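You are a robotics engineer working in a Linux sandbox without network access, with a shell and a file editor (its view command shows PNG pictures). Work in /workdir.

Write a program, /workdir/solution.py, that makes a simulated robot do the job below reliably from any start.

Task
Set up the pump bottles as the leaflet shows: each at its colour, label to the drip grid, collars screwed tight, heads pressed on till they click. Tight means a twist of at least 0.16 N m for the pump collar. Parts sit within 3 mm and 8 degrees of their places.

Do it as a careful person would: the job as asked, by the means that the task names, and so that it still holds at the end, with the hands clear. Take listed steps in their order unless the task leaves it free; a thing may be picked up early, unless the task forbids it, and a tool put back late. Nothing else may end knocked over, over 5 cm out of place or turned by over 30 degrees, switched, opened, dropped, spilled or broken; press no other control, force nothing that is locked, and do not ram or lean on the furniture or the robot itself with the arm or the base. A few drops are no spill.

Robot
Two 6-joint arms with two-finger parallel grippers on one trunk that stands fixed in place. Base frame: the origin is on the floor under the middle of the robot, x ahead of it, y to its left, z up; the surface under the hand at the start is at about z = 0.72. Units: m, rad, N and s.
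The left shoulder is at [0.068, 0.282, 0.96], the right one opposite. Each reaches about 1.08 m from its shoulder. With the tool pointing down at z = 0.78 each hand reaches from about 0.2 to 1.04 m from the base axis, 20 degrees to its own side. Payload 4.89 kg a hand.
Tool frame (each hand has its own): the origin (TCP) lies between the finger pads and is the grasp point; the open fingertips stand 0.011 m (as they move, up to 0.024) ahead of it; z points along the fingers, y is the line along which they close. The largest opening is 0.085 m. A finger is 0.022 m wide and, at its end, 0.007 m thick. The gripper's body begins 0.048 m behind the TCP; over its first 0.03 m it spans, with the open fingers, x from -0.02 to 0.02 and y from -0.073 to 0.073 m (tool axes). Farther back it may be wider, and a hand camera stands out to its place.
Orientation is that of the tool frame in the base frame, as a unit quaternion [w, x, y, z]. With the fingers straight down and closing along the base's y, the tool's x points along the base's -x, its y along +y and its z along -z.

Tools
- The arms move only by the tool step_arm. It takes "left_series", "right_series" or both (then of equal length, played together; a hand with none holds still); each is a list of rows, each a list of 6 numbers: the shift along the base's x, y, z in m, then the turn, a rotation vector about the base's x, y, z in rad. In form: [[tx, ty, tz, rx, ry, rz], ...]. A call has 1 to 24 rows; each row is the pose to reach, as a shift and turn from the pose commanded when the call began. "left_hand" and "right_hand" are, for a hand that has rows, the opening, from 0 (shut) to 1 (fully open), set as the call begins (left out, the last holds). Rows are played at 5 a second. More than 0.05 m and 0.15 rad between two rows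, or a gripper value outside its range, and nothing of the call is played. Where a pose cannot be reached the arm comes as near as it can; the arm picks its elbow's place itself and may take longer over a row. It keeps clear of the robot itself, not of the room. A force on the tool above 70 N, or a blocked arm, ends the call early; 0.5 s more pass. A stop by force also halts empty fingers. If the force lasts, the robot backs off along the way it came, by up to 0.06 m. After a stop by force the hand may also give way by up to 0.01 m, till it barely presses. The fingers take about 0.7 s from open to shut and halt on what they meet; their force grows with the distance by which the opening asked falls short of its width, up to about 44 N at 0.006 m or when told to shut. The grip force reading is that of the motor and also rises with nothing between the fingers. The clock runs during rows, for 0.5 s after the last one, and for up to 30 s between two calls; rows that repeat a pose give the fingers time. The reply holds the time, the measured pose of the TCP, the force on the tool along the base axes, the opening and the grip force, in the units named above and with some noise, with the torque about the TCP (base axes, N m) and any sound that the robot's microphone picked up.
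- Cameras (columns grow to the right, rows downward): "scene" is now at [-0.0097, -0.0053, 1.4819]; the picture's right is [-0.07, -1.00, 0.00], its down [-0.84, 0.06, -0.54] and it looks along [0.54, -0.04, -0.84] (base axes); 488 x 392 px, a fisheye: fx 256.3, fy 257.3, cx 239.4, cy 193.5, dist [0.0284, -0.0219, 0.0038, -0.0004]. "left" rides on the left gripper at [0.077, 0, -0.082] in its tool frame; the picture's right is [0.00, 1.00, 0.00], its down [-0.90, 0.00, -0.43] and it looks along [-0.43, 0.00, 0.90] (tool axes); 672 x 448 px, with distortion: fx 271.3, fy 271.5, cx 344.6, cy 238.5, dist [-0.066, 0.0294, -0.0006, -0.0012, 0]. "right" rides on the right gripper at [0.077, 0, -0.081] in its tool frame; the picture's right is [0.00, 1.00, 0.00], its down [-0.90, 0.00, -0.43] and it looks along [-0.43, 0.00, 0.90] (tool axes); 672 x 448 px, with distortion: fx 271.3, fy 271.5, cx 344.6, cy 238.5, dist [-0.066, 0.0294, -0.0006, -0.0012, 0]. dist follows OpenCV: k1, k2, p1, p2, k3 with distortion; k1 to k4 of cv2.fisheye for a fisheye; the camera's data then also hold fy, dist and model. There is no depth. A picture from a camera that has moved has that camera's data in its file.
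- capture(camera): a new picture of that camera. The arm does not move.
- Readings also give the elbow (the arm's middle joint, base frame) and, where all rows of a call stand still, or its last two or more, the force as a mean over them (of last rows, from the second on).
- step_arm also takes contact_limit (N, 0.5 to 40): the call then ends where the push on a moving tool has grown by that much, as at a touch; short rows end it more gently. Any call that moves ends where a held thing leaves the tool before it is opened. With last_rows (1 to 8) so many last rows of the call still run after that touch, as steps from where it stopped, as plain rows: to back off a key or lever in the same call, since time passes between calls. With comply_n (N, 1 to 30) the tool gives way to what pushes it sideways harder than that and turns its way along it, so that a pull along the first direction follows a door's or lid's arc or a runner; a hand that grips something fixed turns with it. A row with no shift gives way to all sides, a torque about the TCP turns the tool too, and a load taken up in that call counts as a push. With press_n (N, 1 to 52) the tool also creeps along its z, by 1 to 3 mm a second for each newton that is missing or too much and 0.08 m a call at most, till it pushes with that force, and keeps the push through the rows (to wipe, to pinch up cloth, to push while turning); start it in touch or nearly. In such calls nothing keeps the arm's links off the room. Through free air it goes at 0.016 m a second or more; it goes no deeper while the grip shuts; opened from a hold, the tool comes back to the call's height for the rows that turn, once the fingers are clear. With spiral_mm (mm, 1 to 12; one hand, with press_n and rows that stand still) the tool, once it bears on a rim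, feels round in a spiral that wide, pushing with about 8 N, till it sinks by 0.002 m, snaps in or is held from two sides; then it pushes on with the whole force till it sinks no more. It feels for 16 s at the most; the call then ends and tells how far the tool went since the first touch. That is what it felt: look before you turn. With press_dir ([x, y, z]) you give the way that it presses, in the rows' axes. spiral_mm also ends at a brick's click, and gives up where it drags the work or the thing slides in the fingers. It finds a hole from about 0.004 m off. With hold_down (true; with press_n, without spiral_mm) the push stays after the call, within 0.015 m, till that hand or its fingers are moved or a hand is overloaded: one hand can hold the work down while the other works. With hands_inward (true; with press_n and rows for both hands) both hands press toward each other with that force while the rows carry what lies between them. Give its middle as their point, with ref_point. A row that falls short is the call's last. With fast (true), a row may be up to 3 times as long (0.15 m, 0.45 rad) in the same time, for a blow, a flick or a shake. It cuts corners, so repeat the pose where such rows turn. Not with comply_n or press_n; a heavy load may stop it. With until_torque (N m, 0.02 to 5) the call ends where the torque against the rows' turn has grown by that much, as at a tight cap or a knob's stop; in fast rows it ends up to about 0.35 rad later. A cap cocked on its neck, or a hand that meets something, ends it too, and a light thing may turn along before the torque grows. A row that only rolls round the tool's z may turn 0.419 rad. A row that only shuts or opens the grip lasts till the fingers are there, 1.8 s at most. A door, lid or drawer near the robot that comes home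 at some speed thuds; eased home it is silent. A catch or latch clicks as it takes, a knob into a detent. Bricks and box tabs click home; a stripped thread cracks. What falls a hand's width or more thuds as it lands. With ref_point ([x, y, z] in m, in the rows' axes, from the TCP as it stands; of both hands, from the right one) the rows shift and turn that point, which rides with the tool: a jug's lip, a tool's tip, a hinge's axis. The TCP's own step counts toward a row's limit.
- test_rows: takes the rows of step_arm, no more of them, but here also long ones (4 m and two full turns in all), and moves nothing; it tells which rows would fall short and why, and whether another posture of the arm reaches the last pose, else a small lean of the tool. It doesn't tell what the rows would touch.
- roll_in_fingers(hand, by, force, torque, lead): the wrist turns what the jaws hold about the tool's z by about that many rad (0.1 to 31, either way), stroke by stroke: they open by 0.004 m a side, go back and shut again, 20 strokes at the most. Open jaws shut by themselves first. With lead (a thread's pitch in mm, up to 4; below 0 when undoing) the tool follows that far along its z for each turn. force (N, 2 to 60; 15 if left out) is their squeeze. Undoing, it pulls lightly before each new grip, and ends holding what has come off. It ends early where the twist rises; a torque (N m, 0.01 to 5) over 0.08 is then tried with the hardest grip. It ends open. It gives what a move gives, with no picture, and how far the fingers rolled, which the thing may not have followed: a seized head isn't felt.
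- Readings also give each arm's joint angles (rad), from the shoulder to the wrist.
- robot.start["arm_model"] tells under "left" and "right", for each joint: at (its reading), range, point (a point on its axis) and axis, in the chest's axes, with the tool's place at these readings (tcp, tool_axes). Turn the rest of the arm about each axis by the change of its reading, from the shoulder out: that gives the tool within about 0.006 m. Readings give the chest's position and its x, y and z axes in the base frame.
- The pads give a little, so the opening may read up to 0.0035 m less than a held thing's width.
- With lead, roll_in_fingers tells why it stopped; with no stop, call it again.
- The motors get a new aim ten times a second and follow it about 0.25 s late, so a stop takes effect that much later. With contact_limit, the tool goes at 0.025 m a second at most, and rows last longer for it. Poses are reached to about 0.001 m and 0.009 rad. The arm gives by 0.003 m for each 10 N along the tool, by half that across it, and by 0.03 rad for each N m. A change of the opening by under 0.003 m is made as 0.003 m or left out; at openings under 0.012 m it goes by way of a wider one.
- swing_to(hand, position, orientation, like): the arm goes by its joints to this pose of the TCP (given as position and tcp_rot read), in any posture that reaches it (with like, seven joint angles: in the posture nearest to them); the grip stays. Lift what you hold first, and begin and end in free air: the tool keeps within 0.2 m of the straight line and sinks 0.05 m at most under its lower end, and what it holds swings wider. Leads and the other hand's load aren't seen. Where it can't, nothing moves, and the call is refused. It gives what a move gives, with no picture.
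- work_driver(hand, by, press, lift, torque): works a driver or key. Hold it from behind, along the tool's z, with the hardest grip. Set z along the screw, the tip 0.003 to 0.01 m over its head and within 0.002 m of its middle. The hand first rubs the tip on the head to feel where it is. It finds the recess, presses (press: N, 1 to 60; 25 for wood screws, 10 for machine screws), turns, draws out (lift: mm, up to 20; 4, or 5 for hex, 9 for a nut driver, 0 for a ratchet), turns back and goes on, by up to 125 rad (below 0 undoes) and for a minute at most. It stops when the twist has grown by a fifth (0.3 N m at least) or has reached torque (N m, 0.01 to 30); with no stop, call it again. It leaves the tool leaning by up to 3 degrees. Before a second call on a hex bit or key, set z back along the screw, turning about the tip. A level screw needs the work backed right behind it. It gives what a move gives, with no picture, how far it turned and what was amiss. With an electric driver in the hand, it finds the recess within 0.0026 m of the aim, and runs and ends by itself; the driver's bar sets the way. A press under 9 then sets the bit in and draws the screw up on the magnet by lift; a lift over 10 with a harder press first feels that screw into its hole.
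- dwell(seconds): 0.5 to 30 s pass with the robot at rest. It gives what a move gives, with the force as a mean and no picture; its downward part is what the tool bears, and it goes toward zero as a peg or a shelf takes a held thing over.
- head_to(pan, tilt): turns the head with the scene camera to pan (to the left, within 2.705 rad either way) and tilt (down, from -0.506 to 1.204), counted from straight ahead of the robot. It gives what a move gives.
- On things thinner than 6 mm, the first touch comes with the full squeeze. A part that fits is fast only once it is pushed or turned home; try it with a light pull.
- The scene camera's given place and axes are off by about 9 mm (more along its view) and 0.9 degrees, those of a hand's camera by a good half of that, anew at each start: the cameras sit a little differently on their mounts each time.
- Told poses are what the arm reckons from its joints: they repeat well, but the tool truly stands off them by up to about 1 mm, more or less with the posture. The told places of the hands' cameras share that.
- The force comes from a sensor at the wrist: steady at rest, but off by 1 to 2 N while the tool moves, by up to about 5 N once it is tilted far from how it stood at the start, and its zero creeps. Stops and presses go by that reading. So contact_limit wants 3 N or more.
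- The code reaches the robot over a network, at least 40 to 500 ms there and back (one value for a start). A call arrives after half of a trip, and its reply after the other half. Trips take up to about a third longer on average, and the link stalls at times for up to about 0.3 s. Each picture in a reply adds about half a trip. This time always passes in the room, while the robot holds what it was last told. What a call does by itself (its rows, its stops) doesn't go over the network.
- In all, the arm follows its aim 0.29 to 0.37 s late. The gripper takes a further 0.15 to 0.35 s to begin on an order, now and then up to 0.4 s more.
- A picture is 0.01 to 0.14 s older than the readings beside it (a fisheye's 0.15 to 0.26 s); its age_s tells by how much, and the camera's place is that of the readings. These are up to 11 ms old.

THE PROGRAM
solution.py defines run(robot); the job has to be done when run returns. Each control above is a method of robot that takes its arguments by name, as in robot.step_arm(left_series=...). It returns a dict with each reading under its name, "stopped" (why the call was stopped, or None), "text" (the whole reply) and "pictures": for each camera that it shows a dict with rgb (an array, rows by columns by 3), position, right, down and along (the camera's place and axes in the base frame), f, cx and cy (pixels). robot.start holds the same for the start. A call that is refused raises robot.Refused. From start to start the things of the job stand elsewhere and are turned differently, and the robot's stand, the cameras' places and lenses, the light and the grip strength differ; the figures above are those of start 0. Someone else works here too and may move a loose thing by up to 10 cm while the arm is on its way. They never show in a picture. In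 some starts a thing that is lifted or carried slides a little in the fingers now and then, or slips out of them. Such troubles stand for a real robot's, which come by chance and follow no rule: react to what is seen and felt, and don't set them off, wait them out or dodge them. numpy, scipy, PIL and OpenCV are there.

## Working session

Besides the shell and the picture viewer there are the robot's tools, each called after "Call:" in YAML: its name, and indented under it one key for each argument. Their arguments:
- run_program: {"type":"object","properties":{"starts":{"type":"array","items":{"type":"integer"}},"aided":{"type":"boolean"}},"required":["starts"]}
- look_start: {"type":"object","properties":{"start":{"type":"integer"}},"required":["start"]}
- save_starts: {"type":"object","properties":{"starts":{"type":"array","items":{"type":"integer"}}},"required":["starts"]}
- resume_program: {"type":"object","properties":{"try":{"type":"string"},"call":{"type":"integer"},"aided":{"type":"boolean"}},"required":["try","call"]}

Start 0 reads:
clock: 0.0
left_position: [0.6069, 0.3167, 0.9794]
left_tcp_rot: [0.0, 0.0, 1.0, 0.0]
left_ft_force: [0.1, 0.4, 0.3]
left_ft_torque: [-0.05, 0.03, 0.0]
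left_opening: 0.0851
left_gripper_force: 0.0
left_joint angles: [-0.056, 0.19, 0.0, 1.789, 1.979, 1.571, -0.056]
left_elbow: [0.141, 0.4179, 1.377]
right_position: [0.5269, -0.1913, 1.0689]
right_tcp_rot: [-0.001, 0.001, 1.0, 0.0]
right_ft_force: [-0.1, 0.0, -0.3]
right_ft_torque: [0.01, -0.01, 0.01]
right_opening: 0.0851
right_gripper_force: 0.1
right_joint angles: [0.194, 0.042, 0.0, 1.717, 1.758, 1.571, 0.195]
right_elbow: [0.0761, -0.4101, 1.3849]
chest position: [0.0001, 0.0001, 0.9599]
chest axes: [[1.0, 0.0, 0.0], [0.0, 1.0, 0.0], [0.0, 0.0, 1.0]]
head pan, tilt: [-0.07, 1.002]
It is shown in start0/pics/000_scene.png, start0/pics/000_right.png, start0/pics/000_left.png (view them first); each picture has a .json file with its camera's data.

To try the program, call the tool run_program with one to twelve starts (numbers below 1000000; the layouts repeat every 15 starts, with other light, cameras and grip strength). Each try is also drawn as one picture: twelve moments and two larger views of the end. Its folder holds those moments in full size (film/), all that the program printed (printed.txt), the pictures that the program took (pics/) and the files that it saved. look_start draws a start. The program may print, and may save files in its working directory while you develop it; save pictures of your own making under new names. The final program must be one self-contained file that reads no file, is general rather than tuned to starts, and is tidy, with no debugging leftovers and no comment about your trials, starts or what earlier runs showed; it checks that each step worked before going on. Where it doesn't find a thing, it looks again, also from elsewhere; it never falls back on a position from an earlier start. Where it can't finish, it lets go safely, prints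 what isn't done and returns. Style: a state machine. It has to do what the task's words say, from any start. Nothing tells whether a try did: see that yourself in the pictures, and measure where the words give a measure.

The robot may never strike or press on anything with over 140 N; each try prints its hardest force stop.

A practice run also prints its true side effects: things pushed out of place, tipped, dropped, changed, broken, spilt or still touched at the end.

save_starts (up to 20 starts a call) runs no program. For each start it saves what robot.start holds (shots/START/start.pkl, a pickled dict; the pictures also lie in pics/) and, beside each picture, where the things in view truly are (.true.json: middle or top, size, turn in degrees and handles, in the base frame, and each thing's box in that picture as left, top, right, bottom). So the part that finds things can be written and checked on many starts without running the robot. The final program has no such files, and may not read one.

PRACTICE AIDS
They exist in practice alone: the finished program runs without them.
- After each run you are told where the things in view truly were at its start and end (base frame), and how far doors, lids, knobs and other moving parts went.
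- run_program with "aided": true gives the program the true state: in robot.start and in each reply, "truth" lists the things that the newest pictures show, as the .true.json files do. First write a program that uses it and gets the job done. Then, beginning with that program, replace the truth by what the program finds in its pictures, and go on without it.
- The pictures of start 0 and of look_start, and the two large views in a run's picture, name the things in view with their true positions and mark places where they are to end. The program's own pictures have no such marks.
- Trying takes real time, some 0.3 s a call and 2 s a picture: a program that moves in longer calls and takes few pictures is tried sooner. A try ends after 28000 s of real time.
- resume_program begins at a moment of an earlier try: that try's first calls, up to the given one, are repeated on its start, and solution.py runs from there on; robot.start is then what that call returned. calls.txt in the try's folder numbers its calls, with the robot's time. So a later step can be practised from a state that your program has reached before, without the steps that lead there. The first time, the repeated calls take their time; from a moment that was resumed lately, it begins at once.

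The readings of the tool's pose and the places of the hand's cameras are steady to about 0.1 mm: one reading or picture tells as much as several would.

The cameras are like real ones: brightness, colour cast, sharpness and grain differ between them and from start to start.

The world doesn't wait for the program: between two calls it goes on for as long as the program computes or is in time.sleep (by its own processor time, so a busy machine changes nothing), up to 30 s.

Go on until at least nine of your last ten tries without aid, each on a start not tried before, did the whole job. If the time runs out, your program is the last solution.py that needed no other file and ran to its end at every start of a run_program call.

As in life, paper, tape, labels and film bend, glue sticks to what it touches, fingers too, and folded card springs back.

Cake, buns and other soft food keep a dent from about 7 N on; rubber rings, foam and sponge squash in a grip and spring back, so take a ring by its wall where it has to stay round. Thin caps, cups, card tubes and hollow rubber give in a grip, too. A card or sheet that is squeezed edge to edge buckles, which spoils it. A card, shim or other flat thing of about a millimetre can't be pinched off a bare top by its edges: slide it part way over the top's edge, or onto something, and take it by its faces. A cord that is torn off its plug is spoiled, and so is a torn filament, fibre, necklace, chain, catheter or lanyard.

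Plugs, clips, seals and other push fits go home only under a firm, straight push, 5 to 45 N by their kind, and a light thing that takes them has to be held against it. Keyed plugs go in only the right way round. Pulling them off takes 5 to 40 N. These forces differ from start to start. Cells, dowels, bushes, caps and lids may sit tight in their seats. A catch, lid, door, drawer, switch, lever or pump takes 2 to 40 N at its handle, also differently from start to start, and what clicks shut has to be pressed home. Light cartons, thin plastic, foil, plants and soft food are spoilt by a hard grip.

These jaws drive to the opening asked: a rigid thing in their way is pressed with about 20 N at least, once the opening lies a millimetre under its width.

```bash
cd /workdir; ls -laR . | head -50; for f in start0/pics/*.json; do echo $f; cat $f; echo; done; nproc; python3 -c "import cv2, numpy, scipy; print(cv2.__version__, numpy.__version__, scipy.__version__)"
```

```text
.:
total 16
drwxr-xr-x  4 agent agent 4096 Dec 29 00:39 .
drwxr-xr-x 22 root  root  4096 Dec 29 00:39 ..
drwxr-xr-x  2 agent agent 4096 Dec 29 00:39 pics
drwxr-xr-x  3 agent agent 4096 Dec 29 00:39 start0

./pics:
total 8
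drwxr-xr-x 2 agent agent 4096 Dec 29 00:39 .
drwxr-xr-x 4 agent agent 4096 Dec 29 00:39 ..

./start0:
total 12
drwxr-xr-x 3 agent agent 4096 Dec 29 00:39 .
drwxr-xr-x 4 agent agent 4096 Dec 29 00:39 ..
drwxr-xr-x 2 agent agent 4096 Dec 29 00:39 pics

./start0/pics:
total 1252
drwxr-xr-x 2 agent agent   4096 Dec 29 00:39 .
drwxr-xr-x 3 agent agent   4096 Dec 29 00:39 ..
-rw-r--r-- 1 agent agent    273 Jan  1  1970 000_left.json
-rw-r--r-- 1 agent agent 417036 Jan  1  1970 000_left.png
-rw-r--r-- 1 agent agent    272 Jan  1  1970 000_right.json
-rw-r--r-- 1 agent agent 505188 Jan  1  1970 000_right.png
-rw-r--r-- 1 agent agent    278 Jan  1  1970 000_scene.json
-rw-r--r-- 1 agent agent 335395 Jan  1  1970 000_scene.png
start0/pics/000_left.json
{"position": [0.5303, 0.3164, 1.0606], "right": [0.0002, 1.0, -0.0019], "down": [0.9019, 0.0007, 0.432], "along": [0.432, -0.0017, -0.9019], "f": 271.3, "cx": 344.6, "cy": 238.5, "fy": 271.5, "dist": [-0.066, 0.0294, -0.0006, -0.0012, 0], "model": "radial", "age_s": 0.046}
start0/pics/000_right.json
{"position": [0.4507, -0.1912, 1.1505], "right": [0.0019, 1.0, -0.0013], "down": [0.9028, -0.0011, 0.43], "along": [0.43, -0.002, -0.9028], "f": 271.3, "cx": 344.6, "cy": 238.5, "fy": 271.5, "dist": [-0.066, 0.0294, -0.0006, -0.0012, 0], "model": "radial", "age_s": 0.014}
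start0/pics/000_scene.json
{"position": [-0.0097, -0.0053, 1.4819], "right": [-0.0696, -0.9976, 0.0], "down": [-0.8402, 0.0586, -0.5391], "along": [0.5378, -0.0375, -0.8422], "f": 256.3, "cx": 239.4, "cy": 193.5, "fy": 257.3, "dist": [0.0284, -0.0219, 0.0038, -0.0004], "model": "fisheye", "age_s": 0.237}
2
4.12.0 2.3.5 1.16.1
```

View /workdir/start0/pics/000_scene.png

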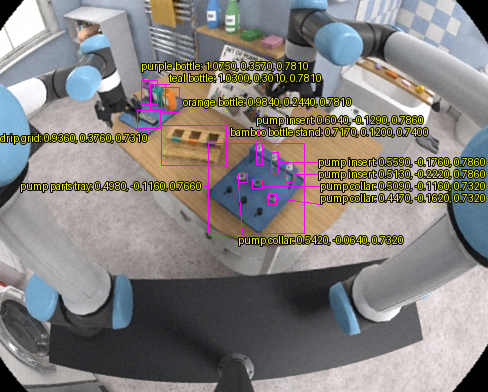

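View /workdir/start0/pics/000_right.png

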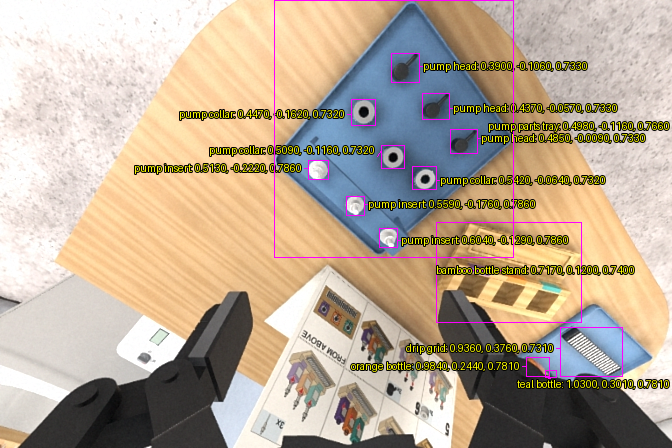

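View /workdir/start0/pics/000_left.png

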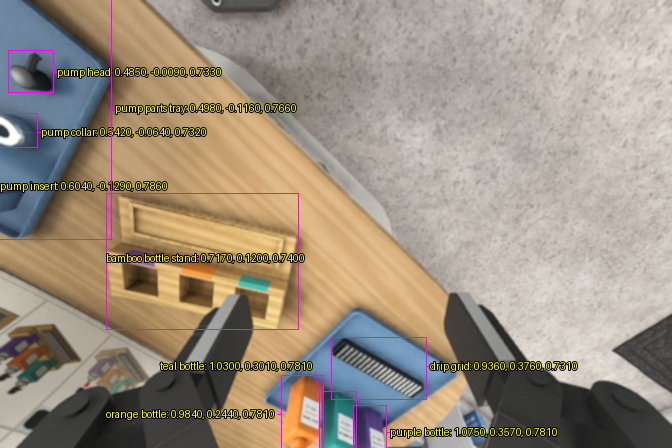

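Call:
save_starts:
  starts: [0,1,2,3,4,5,6,7,8,9,10,11,12,13,14]

```text
shots/0: start.pkl, pics/000_scene.true.json, pics/000_right.true.json, pics/000_left.true.json
shots/1: start.pkl, pics/000_scene.true.json, pics/000_right.true.json, pics/000_left.true.json
shots/2: start.pkl, pics/000_scene.true.json, pics/000_right.true.json, pics/000_left.true.json
shots/3: start.pkl, pics/000_scene.true.json, pics/000_right.true.json, pics/000_left.true.json
shots/4: start.pkl, pics/000_scene.true.json, pics/000_right.true.json, pics/000_left.true.json
shots/5: start.pkl, pics/000_scene.true.json, pics/000_right.true.json, pics/000_left.true.json
shots/6: start.pkl, pics/000_scene.true.json, pics/000_right.true.json, pics/000_left.true.json
shots/7: start.pkl, pics/000_scene.true.json, pics/000_right.true.json, pics/000_left.true.json
shots/8: start.pkl, pics/000_scene.true.json, pics/000_right.true.json, pics/000_left.true.json
shots/9: start.pkl, pics/000_scene.true.json, pics/000_right.true.json, pics/000_left.true.json
shots/10: start.pkl, pics/000_scene.true.json, pics/000_right.true.json, pics/000_left.true.json
shots/11: start.pkl, pics/000_scene.true.json, pics/000_right.true.json, pics/000_left.true.json
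shots/12: start.pkl, pics/000_scene.true.json, pics/000_right.true.json, pics/000_left.true.json
shots/13: start.pkl, pics/000_scene.true.json, pics/000_right.true.json, pics/000_left.true.json
shots/14: start.pkl, pics/000_scene.true.json, pics/000_right.true.json, pics/000_left.true.json
```

Call:
look_start:
  start: 1

```text
clock: 0.0
left_position: [0.6433, 0.2572, 0.9876]
left_tcp_rot: [0.0, 0.0, 1.0, 0.0]
left_ft_force: [0.1, 0.0, -0.1]
left_ft_torque: [0.0, 0.0, 0.0]
left_opening: 0.0853
left_gripper_force: 0.0
left_joint angles: [0.049, 0.293, 0.0, 1.634, 1.929, 1.571, 0.049]
left_elbow: [0.183, 0.4069, 1.3669]
right_position: [0.5296, -0.1828, 1.0146]
right_tcp_rot: [-0.001, 0.0, 1.0, 0.0]
right_ft_force: [0.0, 0.2, -0.5]
right_ft_torque: [-0.02, 0.0, 0.0]
right_opening: 0.0853
right_gripper_force: 0.1
right_joint angles: [0.209, 0.089, 0.0, 1.81, 1.899, 1.571, 0.209]
right_elbow: [0.0959, -0.405, 1.383]
chest position: [-0.0001, 0.0001, 0.9602]
chest axes: [[1.0, 0.0, 0.0], [0.0, 1.0, 0.0], [0.0, 0.0, 1.0]]
head pan, tilt: [-0.03, 0.937]
pictures: runs/002_start1/pics/000_scene.png, runs/002_start1/pics/000_right.png, runs/002_start1/pics/000_left.png
```

```bash
cd /workdir; ls -R shots/0 runs; for f in shots/0/pics/*.true.json; do echo $f; python3 -m json.tool --compact $f; done; python3 -c "
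import pickle
d=pickle.load(open('shots/0/start.pkl','rb'))
for k,v in d.items():
    if k=='pictures':
        for c,p in v.items(): print(c,{a:(b if a!='rgb' else b.shape) for a,b in p.items()})
    else: print(k,repr(v))
"
```

```text
runs:
002_start1

runs/002_start1:
pics

runs/002_start1/pics:
000_left.json
000_left.png
000_right.json
000_right.png
000_scene.json
000_scene.png

shots/0:
pics
start.pkl

shots/0/pics:
000_left.json
000_left.png
000_left.true.json
000_right.json
000_right.png
000_right.true.json
000_scene.json
000_scene.png
000_scene.true.json
shots/0/pics/000_left.true.json
{"time_s":0.0,"things":[{"name":"bamboo bottle stand","centre":[0.717,0.12,0.74],"size":[0.234,0.138,0.04],"yaw":-105.0,"tilt":0,"foot_top_z":[0.72,0.76],"box":[106,193,298,329]},{"name":"teal bottle","centre":[1.03,0.301,0.781],"size":[0.045,0.045,0.114],"yaw":-129.0,"tilt":0,"foot_top_z":[0.724,0.838],"box":[319,391,356,457]},{"name":"pump insert","centre":[0.604,-0.129,0.786],"size":[0.024,0.024,0.115],"yaw":-134.0,"tilt":0,"foot_top_z":[0.729,0.844],"box":[-22,182,-11,188]},{"name":"orange bottle","centre":[0.984,0.244,0.781],"size":[0.045,0.045,0.114],"yaw":-129.0,"tilt":0,"foot_top_z":[0.724,0.838],"box":[281,375,323,448]},{"name":"pump insert","centre":[0.559,-0.176,0.786],"size":[0.024,0.024,0.115],"yaw":-134.0,"tilt":0,"foot_top_z":[0.729,0.844]},{"name":"purple bottle","centre":[1.075,0.357,0.781],"size":[0.045,0.045,0.114],"yaw":-129.0,"tilt":0,"foot_top_z":[0.724,0.838],"box":[353,405,386,458]},{"name":"pump insert","centre":[0.513,-0.222,0.786],"size":[0.024,0.024,0.115],"yaw":-134.0,"tilt":0,"foot_top_z":[0.729,0.844]},{"name":"drip grid","centre":[0.936,0.376,0.731],"size":[0.19,0.036,0.014],"yaw":-129.0,"tilt":0,"foot_top_z":[0.724,0.738],"box":[331,337,426,399]},{"name":"pump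 collar","centre":[0.542,-0.064,0.732],"size":[0.032,0.032,0.017],"yaw":-134.0,"tilt":0,"foot_top_z":[0.724,0.741],"box":[-18,113,37,147]},{"name":"pump head","centre":[0.485,-0.009,0.733],"size":[0.021,0.04,0.018],"yaw":-134.0,"tilt":0,"foot_top_z":[0.724,0.741],"box":[8,50,53,92]},{"name":"pump collar","centre":[0.509,-0.116,0.732],"size":[0.032,0.032,0.017],"yaw":106.0,"tilt":0,"foot_top_z":[0.724,0.741]},{"name":"pump head","centre":[0.437,-0.057,0.733],"size":[0.021,0.04,0.018],"yaw":-134.0,"tilt":0,"foot_top_z":[0.724,0.741]},{"name":"pump collar","centre":[0.447,-0.162,0.732],"size":[0.032,0.032,0.017],"yaw":-134.0,"tilt":0,"foot_top_z":[0.724,0.741]},{"name":"pump head","centre":[0.39,-0.106,0.733],"size":[0.021,0.04,0.018],"yaw":-134.0,"tilt":0,"foot_top_z":[0.724,0.741]},{"name":"pump parts tray","centre":[0.498,-0.116,0.766],"size":[0.24,0.28,0.093],"yaw":-134.0,"tilt":0,"foot_top_z":[0.72,0.813],"box":[-44,-20,111,239]}]}
shots/0/pics/000_right.true.json
{"time_s":0.0,"things":[{"name":"bamboo bottle stand","centre":[0.717,0.12,0.74],"size":[0.234,0.138,0.04],"yaw":-105.0,"tilt":0,"foot_top_z":[0.72,0.76],"box":[436,222,581,322]},{"name":"teal bottle","centre":[1.03,0.301,0.781],"size":[0.045,0.045,0.114],"yaw":-129.0,"tilt":0,"foot_top_z":[0.724,0.838],"box":[545,370,556,377]},{"name":"pump insert","centre":[0.604,-0.129,0.786],"size":[0.024,0.024,0.115],"yaw":-134.0,"tilt":0,"foot_top_z":[0.729,0.844],"box":[379,228,397,247]},{"name":"orange bottle","centre":[0.984,0.244,0.781],"size":[0.045,0.045,0.114],"yaw":-129.0,"tilt":0,"foot_top_z":[0.724,0.838],"box":[526,357,549,376]},{"name":"pump insert","centre":[0.559,-0.176,0.786],"size":[0.024,0.024,0.115],"yaw":-134.0,"tilt":0,"foot_top_z":[0.729,0.844],"box":[346,196,364,215]},{"name":"purple bottle","centre":[1.075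,0.357,0.781],"size":[0.045,0.045,0.114],"yaw":-129.0,"tilt":0,"foot_top_z":[0.724,0.838]},{"name":"pump insert","centre":[0.513,-0.222,0.786],"size":[0.024,0.024,0.115],"yaw":-134.0,"tilt":0,"foot_top_z":[0.729,0.844],"box":[308,160,328,179]},{"name":"drip grid","centre":[0.936,0.376,0.731],"size":[0.19,0.036,0.014],"yaw":-129.0,"tilt":0,"foot_top_z":[0.724,0.738],"box":[560,327,622,376]},{"name":"pump collar","centre":[0.542,-0.064,0.732],"size":[0.032,0.032,0.017],"yaw":-134.0,"tilt":0,"foot_top_z":[0.724,0.741],"box":[412,166,436,189]},{"name":"pump head","centre":[0.485,-0.009,0.733],"size":[0.021,0.04,0.018],"yaw":-134.0,"tilt":0,"foot_top_z":[0.724,0.741],"box":[450,129,477,153]},{"name":"pump collar","centre":[0.509,-0.116,0.732],"size":[0.032,0.032,0.017],"yaw":106.0,"tilt":0,"foot_top_z":[0.724,0.741],"box":[381,145,404,168]},{"name":"pump head","centre":[0.437,-0.057,0.733],"size":[0.021,0.04,0.018],"yaw":-134.0,"tilt":0,"foot_top_z":[0.724,0.741],"box":[422,93,449,119]},{"name":"pump collar","centre":[0.447,-0.162,0.732],"size":[0.032,0.032,0.017],"yaw":-134.0,"tilt":0,"foot_top_z":[0.724,0.741],"box":[351,99,375,125]},{"name":"pump head","centre":[0.39,-0.106,0.733],"size":[0.021,0.04,0.018],"yaw":-134.0,"tilt":0,"foot_top_z":[0.724,0.741],"box":[391,53,419,82]},{"name":"pump parts tray","centre":[0.498,-0.116,0.766],"size":[0.24,0.28,0.093],"yaw":-134.0,"tilt":0,"foot_top_z":[0.72,0.813],"box":[274,0,513,257]}]}
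shots/0/pics/000_scene.true.json
{"time_s":0.0,"things":[{"name":"bamboo bottle stand","centre":[0.717,0.12,0.74],"size":[0.234,0.138,0.04],"yaw":-105.0,"tilt":0,"foot_top_z":[0.72,0.76],"box":[161,125,226,165]},{"name":"teal bottle","centre":[1.03,0.301,0.781],"size":[0.045,0.045,0.114],"yaw":-129.0,"tilt":0,"foot_top_z":[0.724,0.838],"box":[150,84,165,109]},{"name":"pump insert","centre":[0.604,-0.129,0.786],"size":[0.024,0.024,0.115],"yaw":-134.0,"tilt":0,"foot_top_z":[0.729,0.844],"box":[256,143,262,164]},{"name":"orange bottle","centre":[0.984,0.244,0.781],"size":[0.045,0.045,0.114],"yaw":-129.0,"tilt":0,"foot_top_z":[0.724,0.838],"box":[161,87,179,112]},{"name":"pump insert","centre":[0.559,-0.176,0.786],"size":[0.024,0.024,0.115],"yaw":-134.0,"tilt":0,"foot_top_z":[0.729,0.844],"box":[271,152,278,173]},{"name":"purple bottle","centre":[1.075,0.357,0.781],"size":[0.045,0.045,0.114],"yaw":-129.0,"tilt":0,"foot_top_z":[0.724,0.838],"box":[141,80,157,104]},{"name":"pump insert","centre":[0.513,-0.222,0.786],"size":[0.024,0.024,0.115],"yaw":-134.0,"tilt":0,"foot_top_z":[0.729,0.844],"box":[285,162,293,182]},{"name":"drip grid","centre":[0.936,0.376,0.731],"size":[0.19,0.036,0.014],"yaw":-129.0,"tilt":0,"foot_top_z":[0.724,0.738],"box":[137,110,160,128]},{"name":"pump collar","centre":[0.542,-0.064,0.732],"size":[0.032,0.032,0.017],"yaw":-134.0,"tilt":0,"foot_top_z":[0.724,0.741],"box":[238,173,247,182]},{"name":"pump head","centre":[0.485,-0.009,0.733],"size":[0.021,0.04,0.018],"yaw":-134.0,"tilt":0,"foot_top_z":[0.724,0.741]},{"name":"pump collar","centre":[0.509,-0.116,0.732],"size":[0.032,0.032,0.017],"yaw":106.0,"tilt":0,"foot_top_z":[0.724,0.741],"box":[252,179,262,188]},{"name":"pump head","centre":[0.437,-0.057,0.733],"size":[0.021,0.04,0.018],"yaw":-134.0,"tilt":0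,"foot_top_z":[0.724,0.741]},{"name":"pump collar","centre":[0.447,-0.162,0.732],"size":[0.032,0.032,0.017],"yaw":-134.0,"tilt":0,"foot_top_z":[0.724,0.741],"box":[268,194,276,204]},{"name":"pump head","centre":[0.39,-0.106,0.733],"size":[0.021,0.04,0.018],"yaw":-134.0,"tilt":0,"foot_top_z":[0.724,0.741]},{"name":"pump parts tray","centre":[0.498,-0.116,0.766],"size":[0.24,0.28,0.093],"yaw":-134.0,"tilt":0,"foot_top_z":[0.72,0.813],"box":[208,143,304,233]}]}
stopped None
text 'clock: 0.0\nleft_position: [0.6069, 0.3167, 0.9794]\nleft_tcp_rot: [0.0, 0.0, 1.0, 0.0]\nleft_ft_force: [0.1, 0.4, 0.3]\nleft_ft_torque: [-0.05, 0.03, 0.0]\nleft_opening: 0.0851\nleft_gripper_force: 0.0\nleft_joint angles: [-0.056, 0.19, 0.0, 1.789, 1.979, 1.571, -0.056]\nleft_elbow: [0.141, 0.4179, 1.377]\nright_position: [0.5269, -0.1913, 1.0689]\nright_tcp_rot: [-0.001, 0.001, 1.0, 0.0]\nright_ft_force: [-0.1, 0.0, -0.3]\nright_ft_torque: [0.01, -0.01, 0.01]\nright_opening: 0.0851\nright_gripper_force: 0.1\nright_joint angles: [0.194, 0.042, 0.0, 1.717, 1.758, 1.571, 0.195]\nright_elbow: [0.0761, -0.4101, 1.3849]\nchest position: [0.0001, 0.0001, 0.9599]\nchest axes: [[1.0, 0.0, 0.0], [0.0, 1.0, 0.0], [0.0, 0.0, 1.0]]\nhead pan, tilt: [-0.07, 1.002]'
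clock 0.0
left_position [0.6069, 0.3167, 0.9794]
left_tcp_rot [0.0, 0.0, 1.0, 0.0]
left_ft_force [0.1, 0.4, 0.3]
left_ft_torque [-0.05, 0.03, 0.0]
left_opening 0.0851
left_gripper_force 0.0
left_joint angles [-0.056, 0.19, 0.0, 1.789, 1.979, 1.571, -0.056]
left_elbow [0.141, 0.4179, 1.377]
right_position [0.5269, -0.1913, 1.0689]
right_tcp_rot [-0.001, 0.001, 1.0, 0.0]
right_ft_force [-0.1, 0.0, -0.3]
right_ft_torque [0.01, -0.01, 0.01]
right_opening 0.0851
right_gripper_force 0.1
right_joint angles [0.194, 0.042, 0.0, 1.717, 1.758, 1.571, 0.195]
right_elbow [0.0761, -0.4101, 1.3849]
chest position [0.0001, 0.0001, 0.9599]
chest axes [[1.0, 0.0, 0.0], [0.0, 1.0, 0.0], [0.0, 0.0, 1.0]]
head pan, tilt [-0.07, 1.002]
scene {'position': array([-0.0097, -0.0053,  1.4819]), 'right': array([-0.0696, -0.9976,  0.    ]), 'down': array([-0.8402,  0.0586, -0.5391]), 'along': array([ 0.5378, -0.0375, -0.8422]), 'f': 256.3, 'cx': 239.4, 'cy': 193.5, 'fy': 257.3, 'dist': array([ 0.0284, -0.0219,  0.0038, -0.0004]), 'model': 'fisheye', 'age_s': 0.237, 'rgb': (392, 488, 3)}
right {'position': array([ 0.4507, -0.1912,  1.1505]), 'right': array([ 0.0019,  1.    , -0.0013]), 'down': array([ 0.9028, -0.0011,  0.43  ]), 'along': array([ 0.43  , -0.002 , -0.9028]), 'f': 271.3, 'cx': 344.6, 'cy': 238.5, 'fy': 271.5, 'dist': array([-0.066 ,  0.0294, -0.0006, -0.0012,  0.    ]), 'model': 'radial', 'age_s': 0.014, 'rgb': (448, 672, 3)}
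left {'position': array([0.5303, 0.3164, 1.0606]), 'right': array([ 2.0e-04,  1.0e+00, -1.9e-03]), 'down': array([9.019e-01, 7.000e-04, 4.320e-01]), 'along': array([ 0.432 , -0.0017, -0.9019]), 'f': 271.3, 'cx': 344.6, 'cy': 238.5, 'fy': 271.5, 'dist': array([-0.066 ,  0.0294, -0.0006, -0.0012,  0.    ]), 'model': 'radial', 'age_s': 0.046, 'rgb': (448, 672, 3)}
arm_model {'left': {'at': [-0.05655, 0.19094, 0.00017, 1.78896, 1.98008, 1.57045, -0.05637], 'range': [[-2.96706, 2.96706], [-1.65806, 1.95477], [0.0, 0.0], [0.03491, 2.86234], [-1.15192, 4.76475], [-2.96706, 2.96706], [-3.05433, 3.05433]], 'point': [[0.06, 0.42, 0.0], [0.0678, 0.2822, 0.0], [0.0678, 0.2822, 0.0], [0.1409, 0.4176, 0.4173], [0.5, 0.4379, 0.2613], [0.5072, 0.3111, 0.2613], [0.607, 0.3168, 0.1613]], 'axis': [[0.0, 0.0, -1.0], [-0.0566, 0.9984, 0.0], [0.0, 0.0, 0.0], [-0.0566, 0.9984, 0.0], [0.0566, -0.9984, 0.0], [0.9984, 0.0566, 0.0001], [-0.0001, 0.0003, 1.0]], 'slides': [False, False, False, False, False, False, False], 'tcp': [0.607, 0.3167, 0.0193], 'tool_axes': [[-1.0, -0.0002, -0.0001], [-0.0002, 1.0, -0.0003], [0.0001, -0.0003, -1.0]]}, 'right': {'at': [0.1946, 0.04189, 0.0, 1.71723, 1.75737, 1.57027, 0.196], 'range': [[-2.96706, 2.96706], [-1.65806, 1.95477], [0.0, 0.0], [0.03491, 2.86234], [-1.15192, 4.76475], [-2.96706, 2.96706], [-3.05433, 3.05433]], 'point': [[0.06, -0.42, 0.0], [0.0333, -0.2846, 0.0], [0.0333, -0.2846, 0.0], [0.0761, -0.4097, 0.4246], [0.4539, -0.3352, 0.3512], [0.4294, -0.2106, 0.3512], [0.5273, -0.1913, 0.251]], 'axis': [[0.0, 0.0, 1.0], [-0.1933, 0.9811, 0.0], [0.0, 0.0, 0.0], [-0.1933, 0.9811, 0.0], [0.1933, -0.9811, 0.0], [-0.9811, -0.1933, 0.0018], [-0.0019, 0.0002, -1.0]], 'slides': [False, False, False, False, False, False, False], 'tcp': [0.527, -0.1913, 0.109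], 'tool_axes': [[-1.0, 0.0015, 0.0019], [0.0015, 1.0, 0.0002], [-0.0019, 0.0002, -1.0]]}}
```

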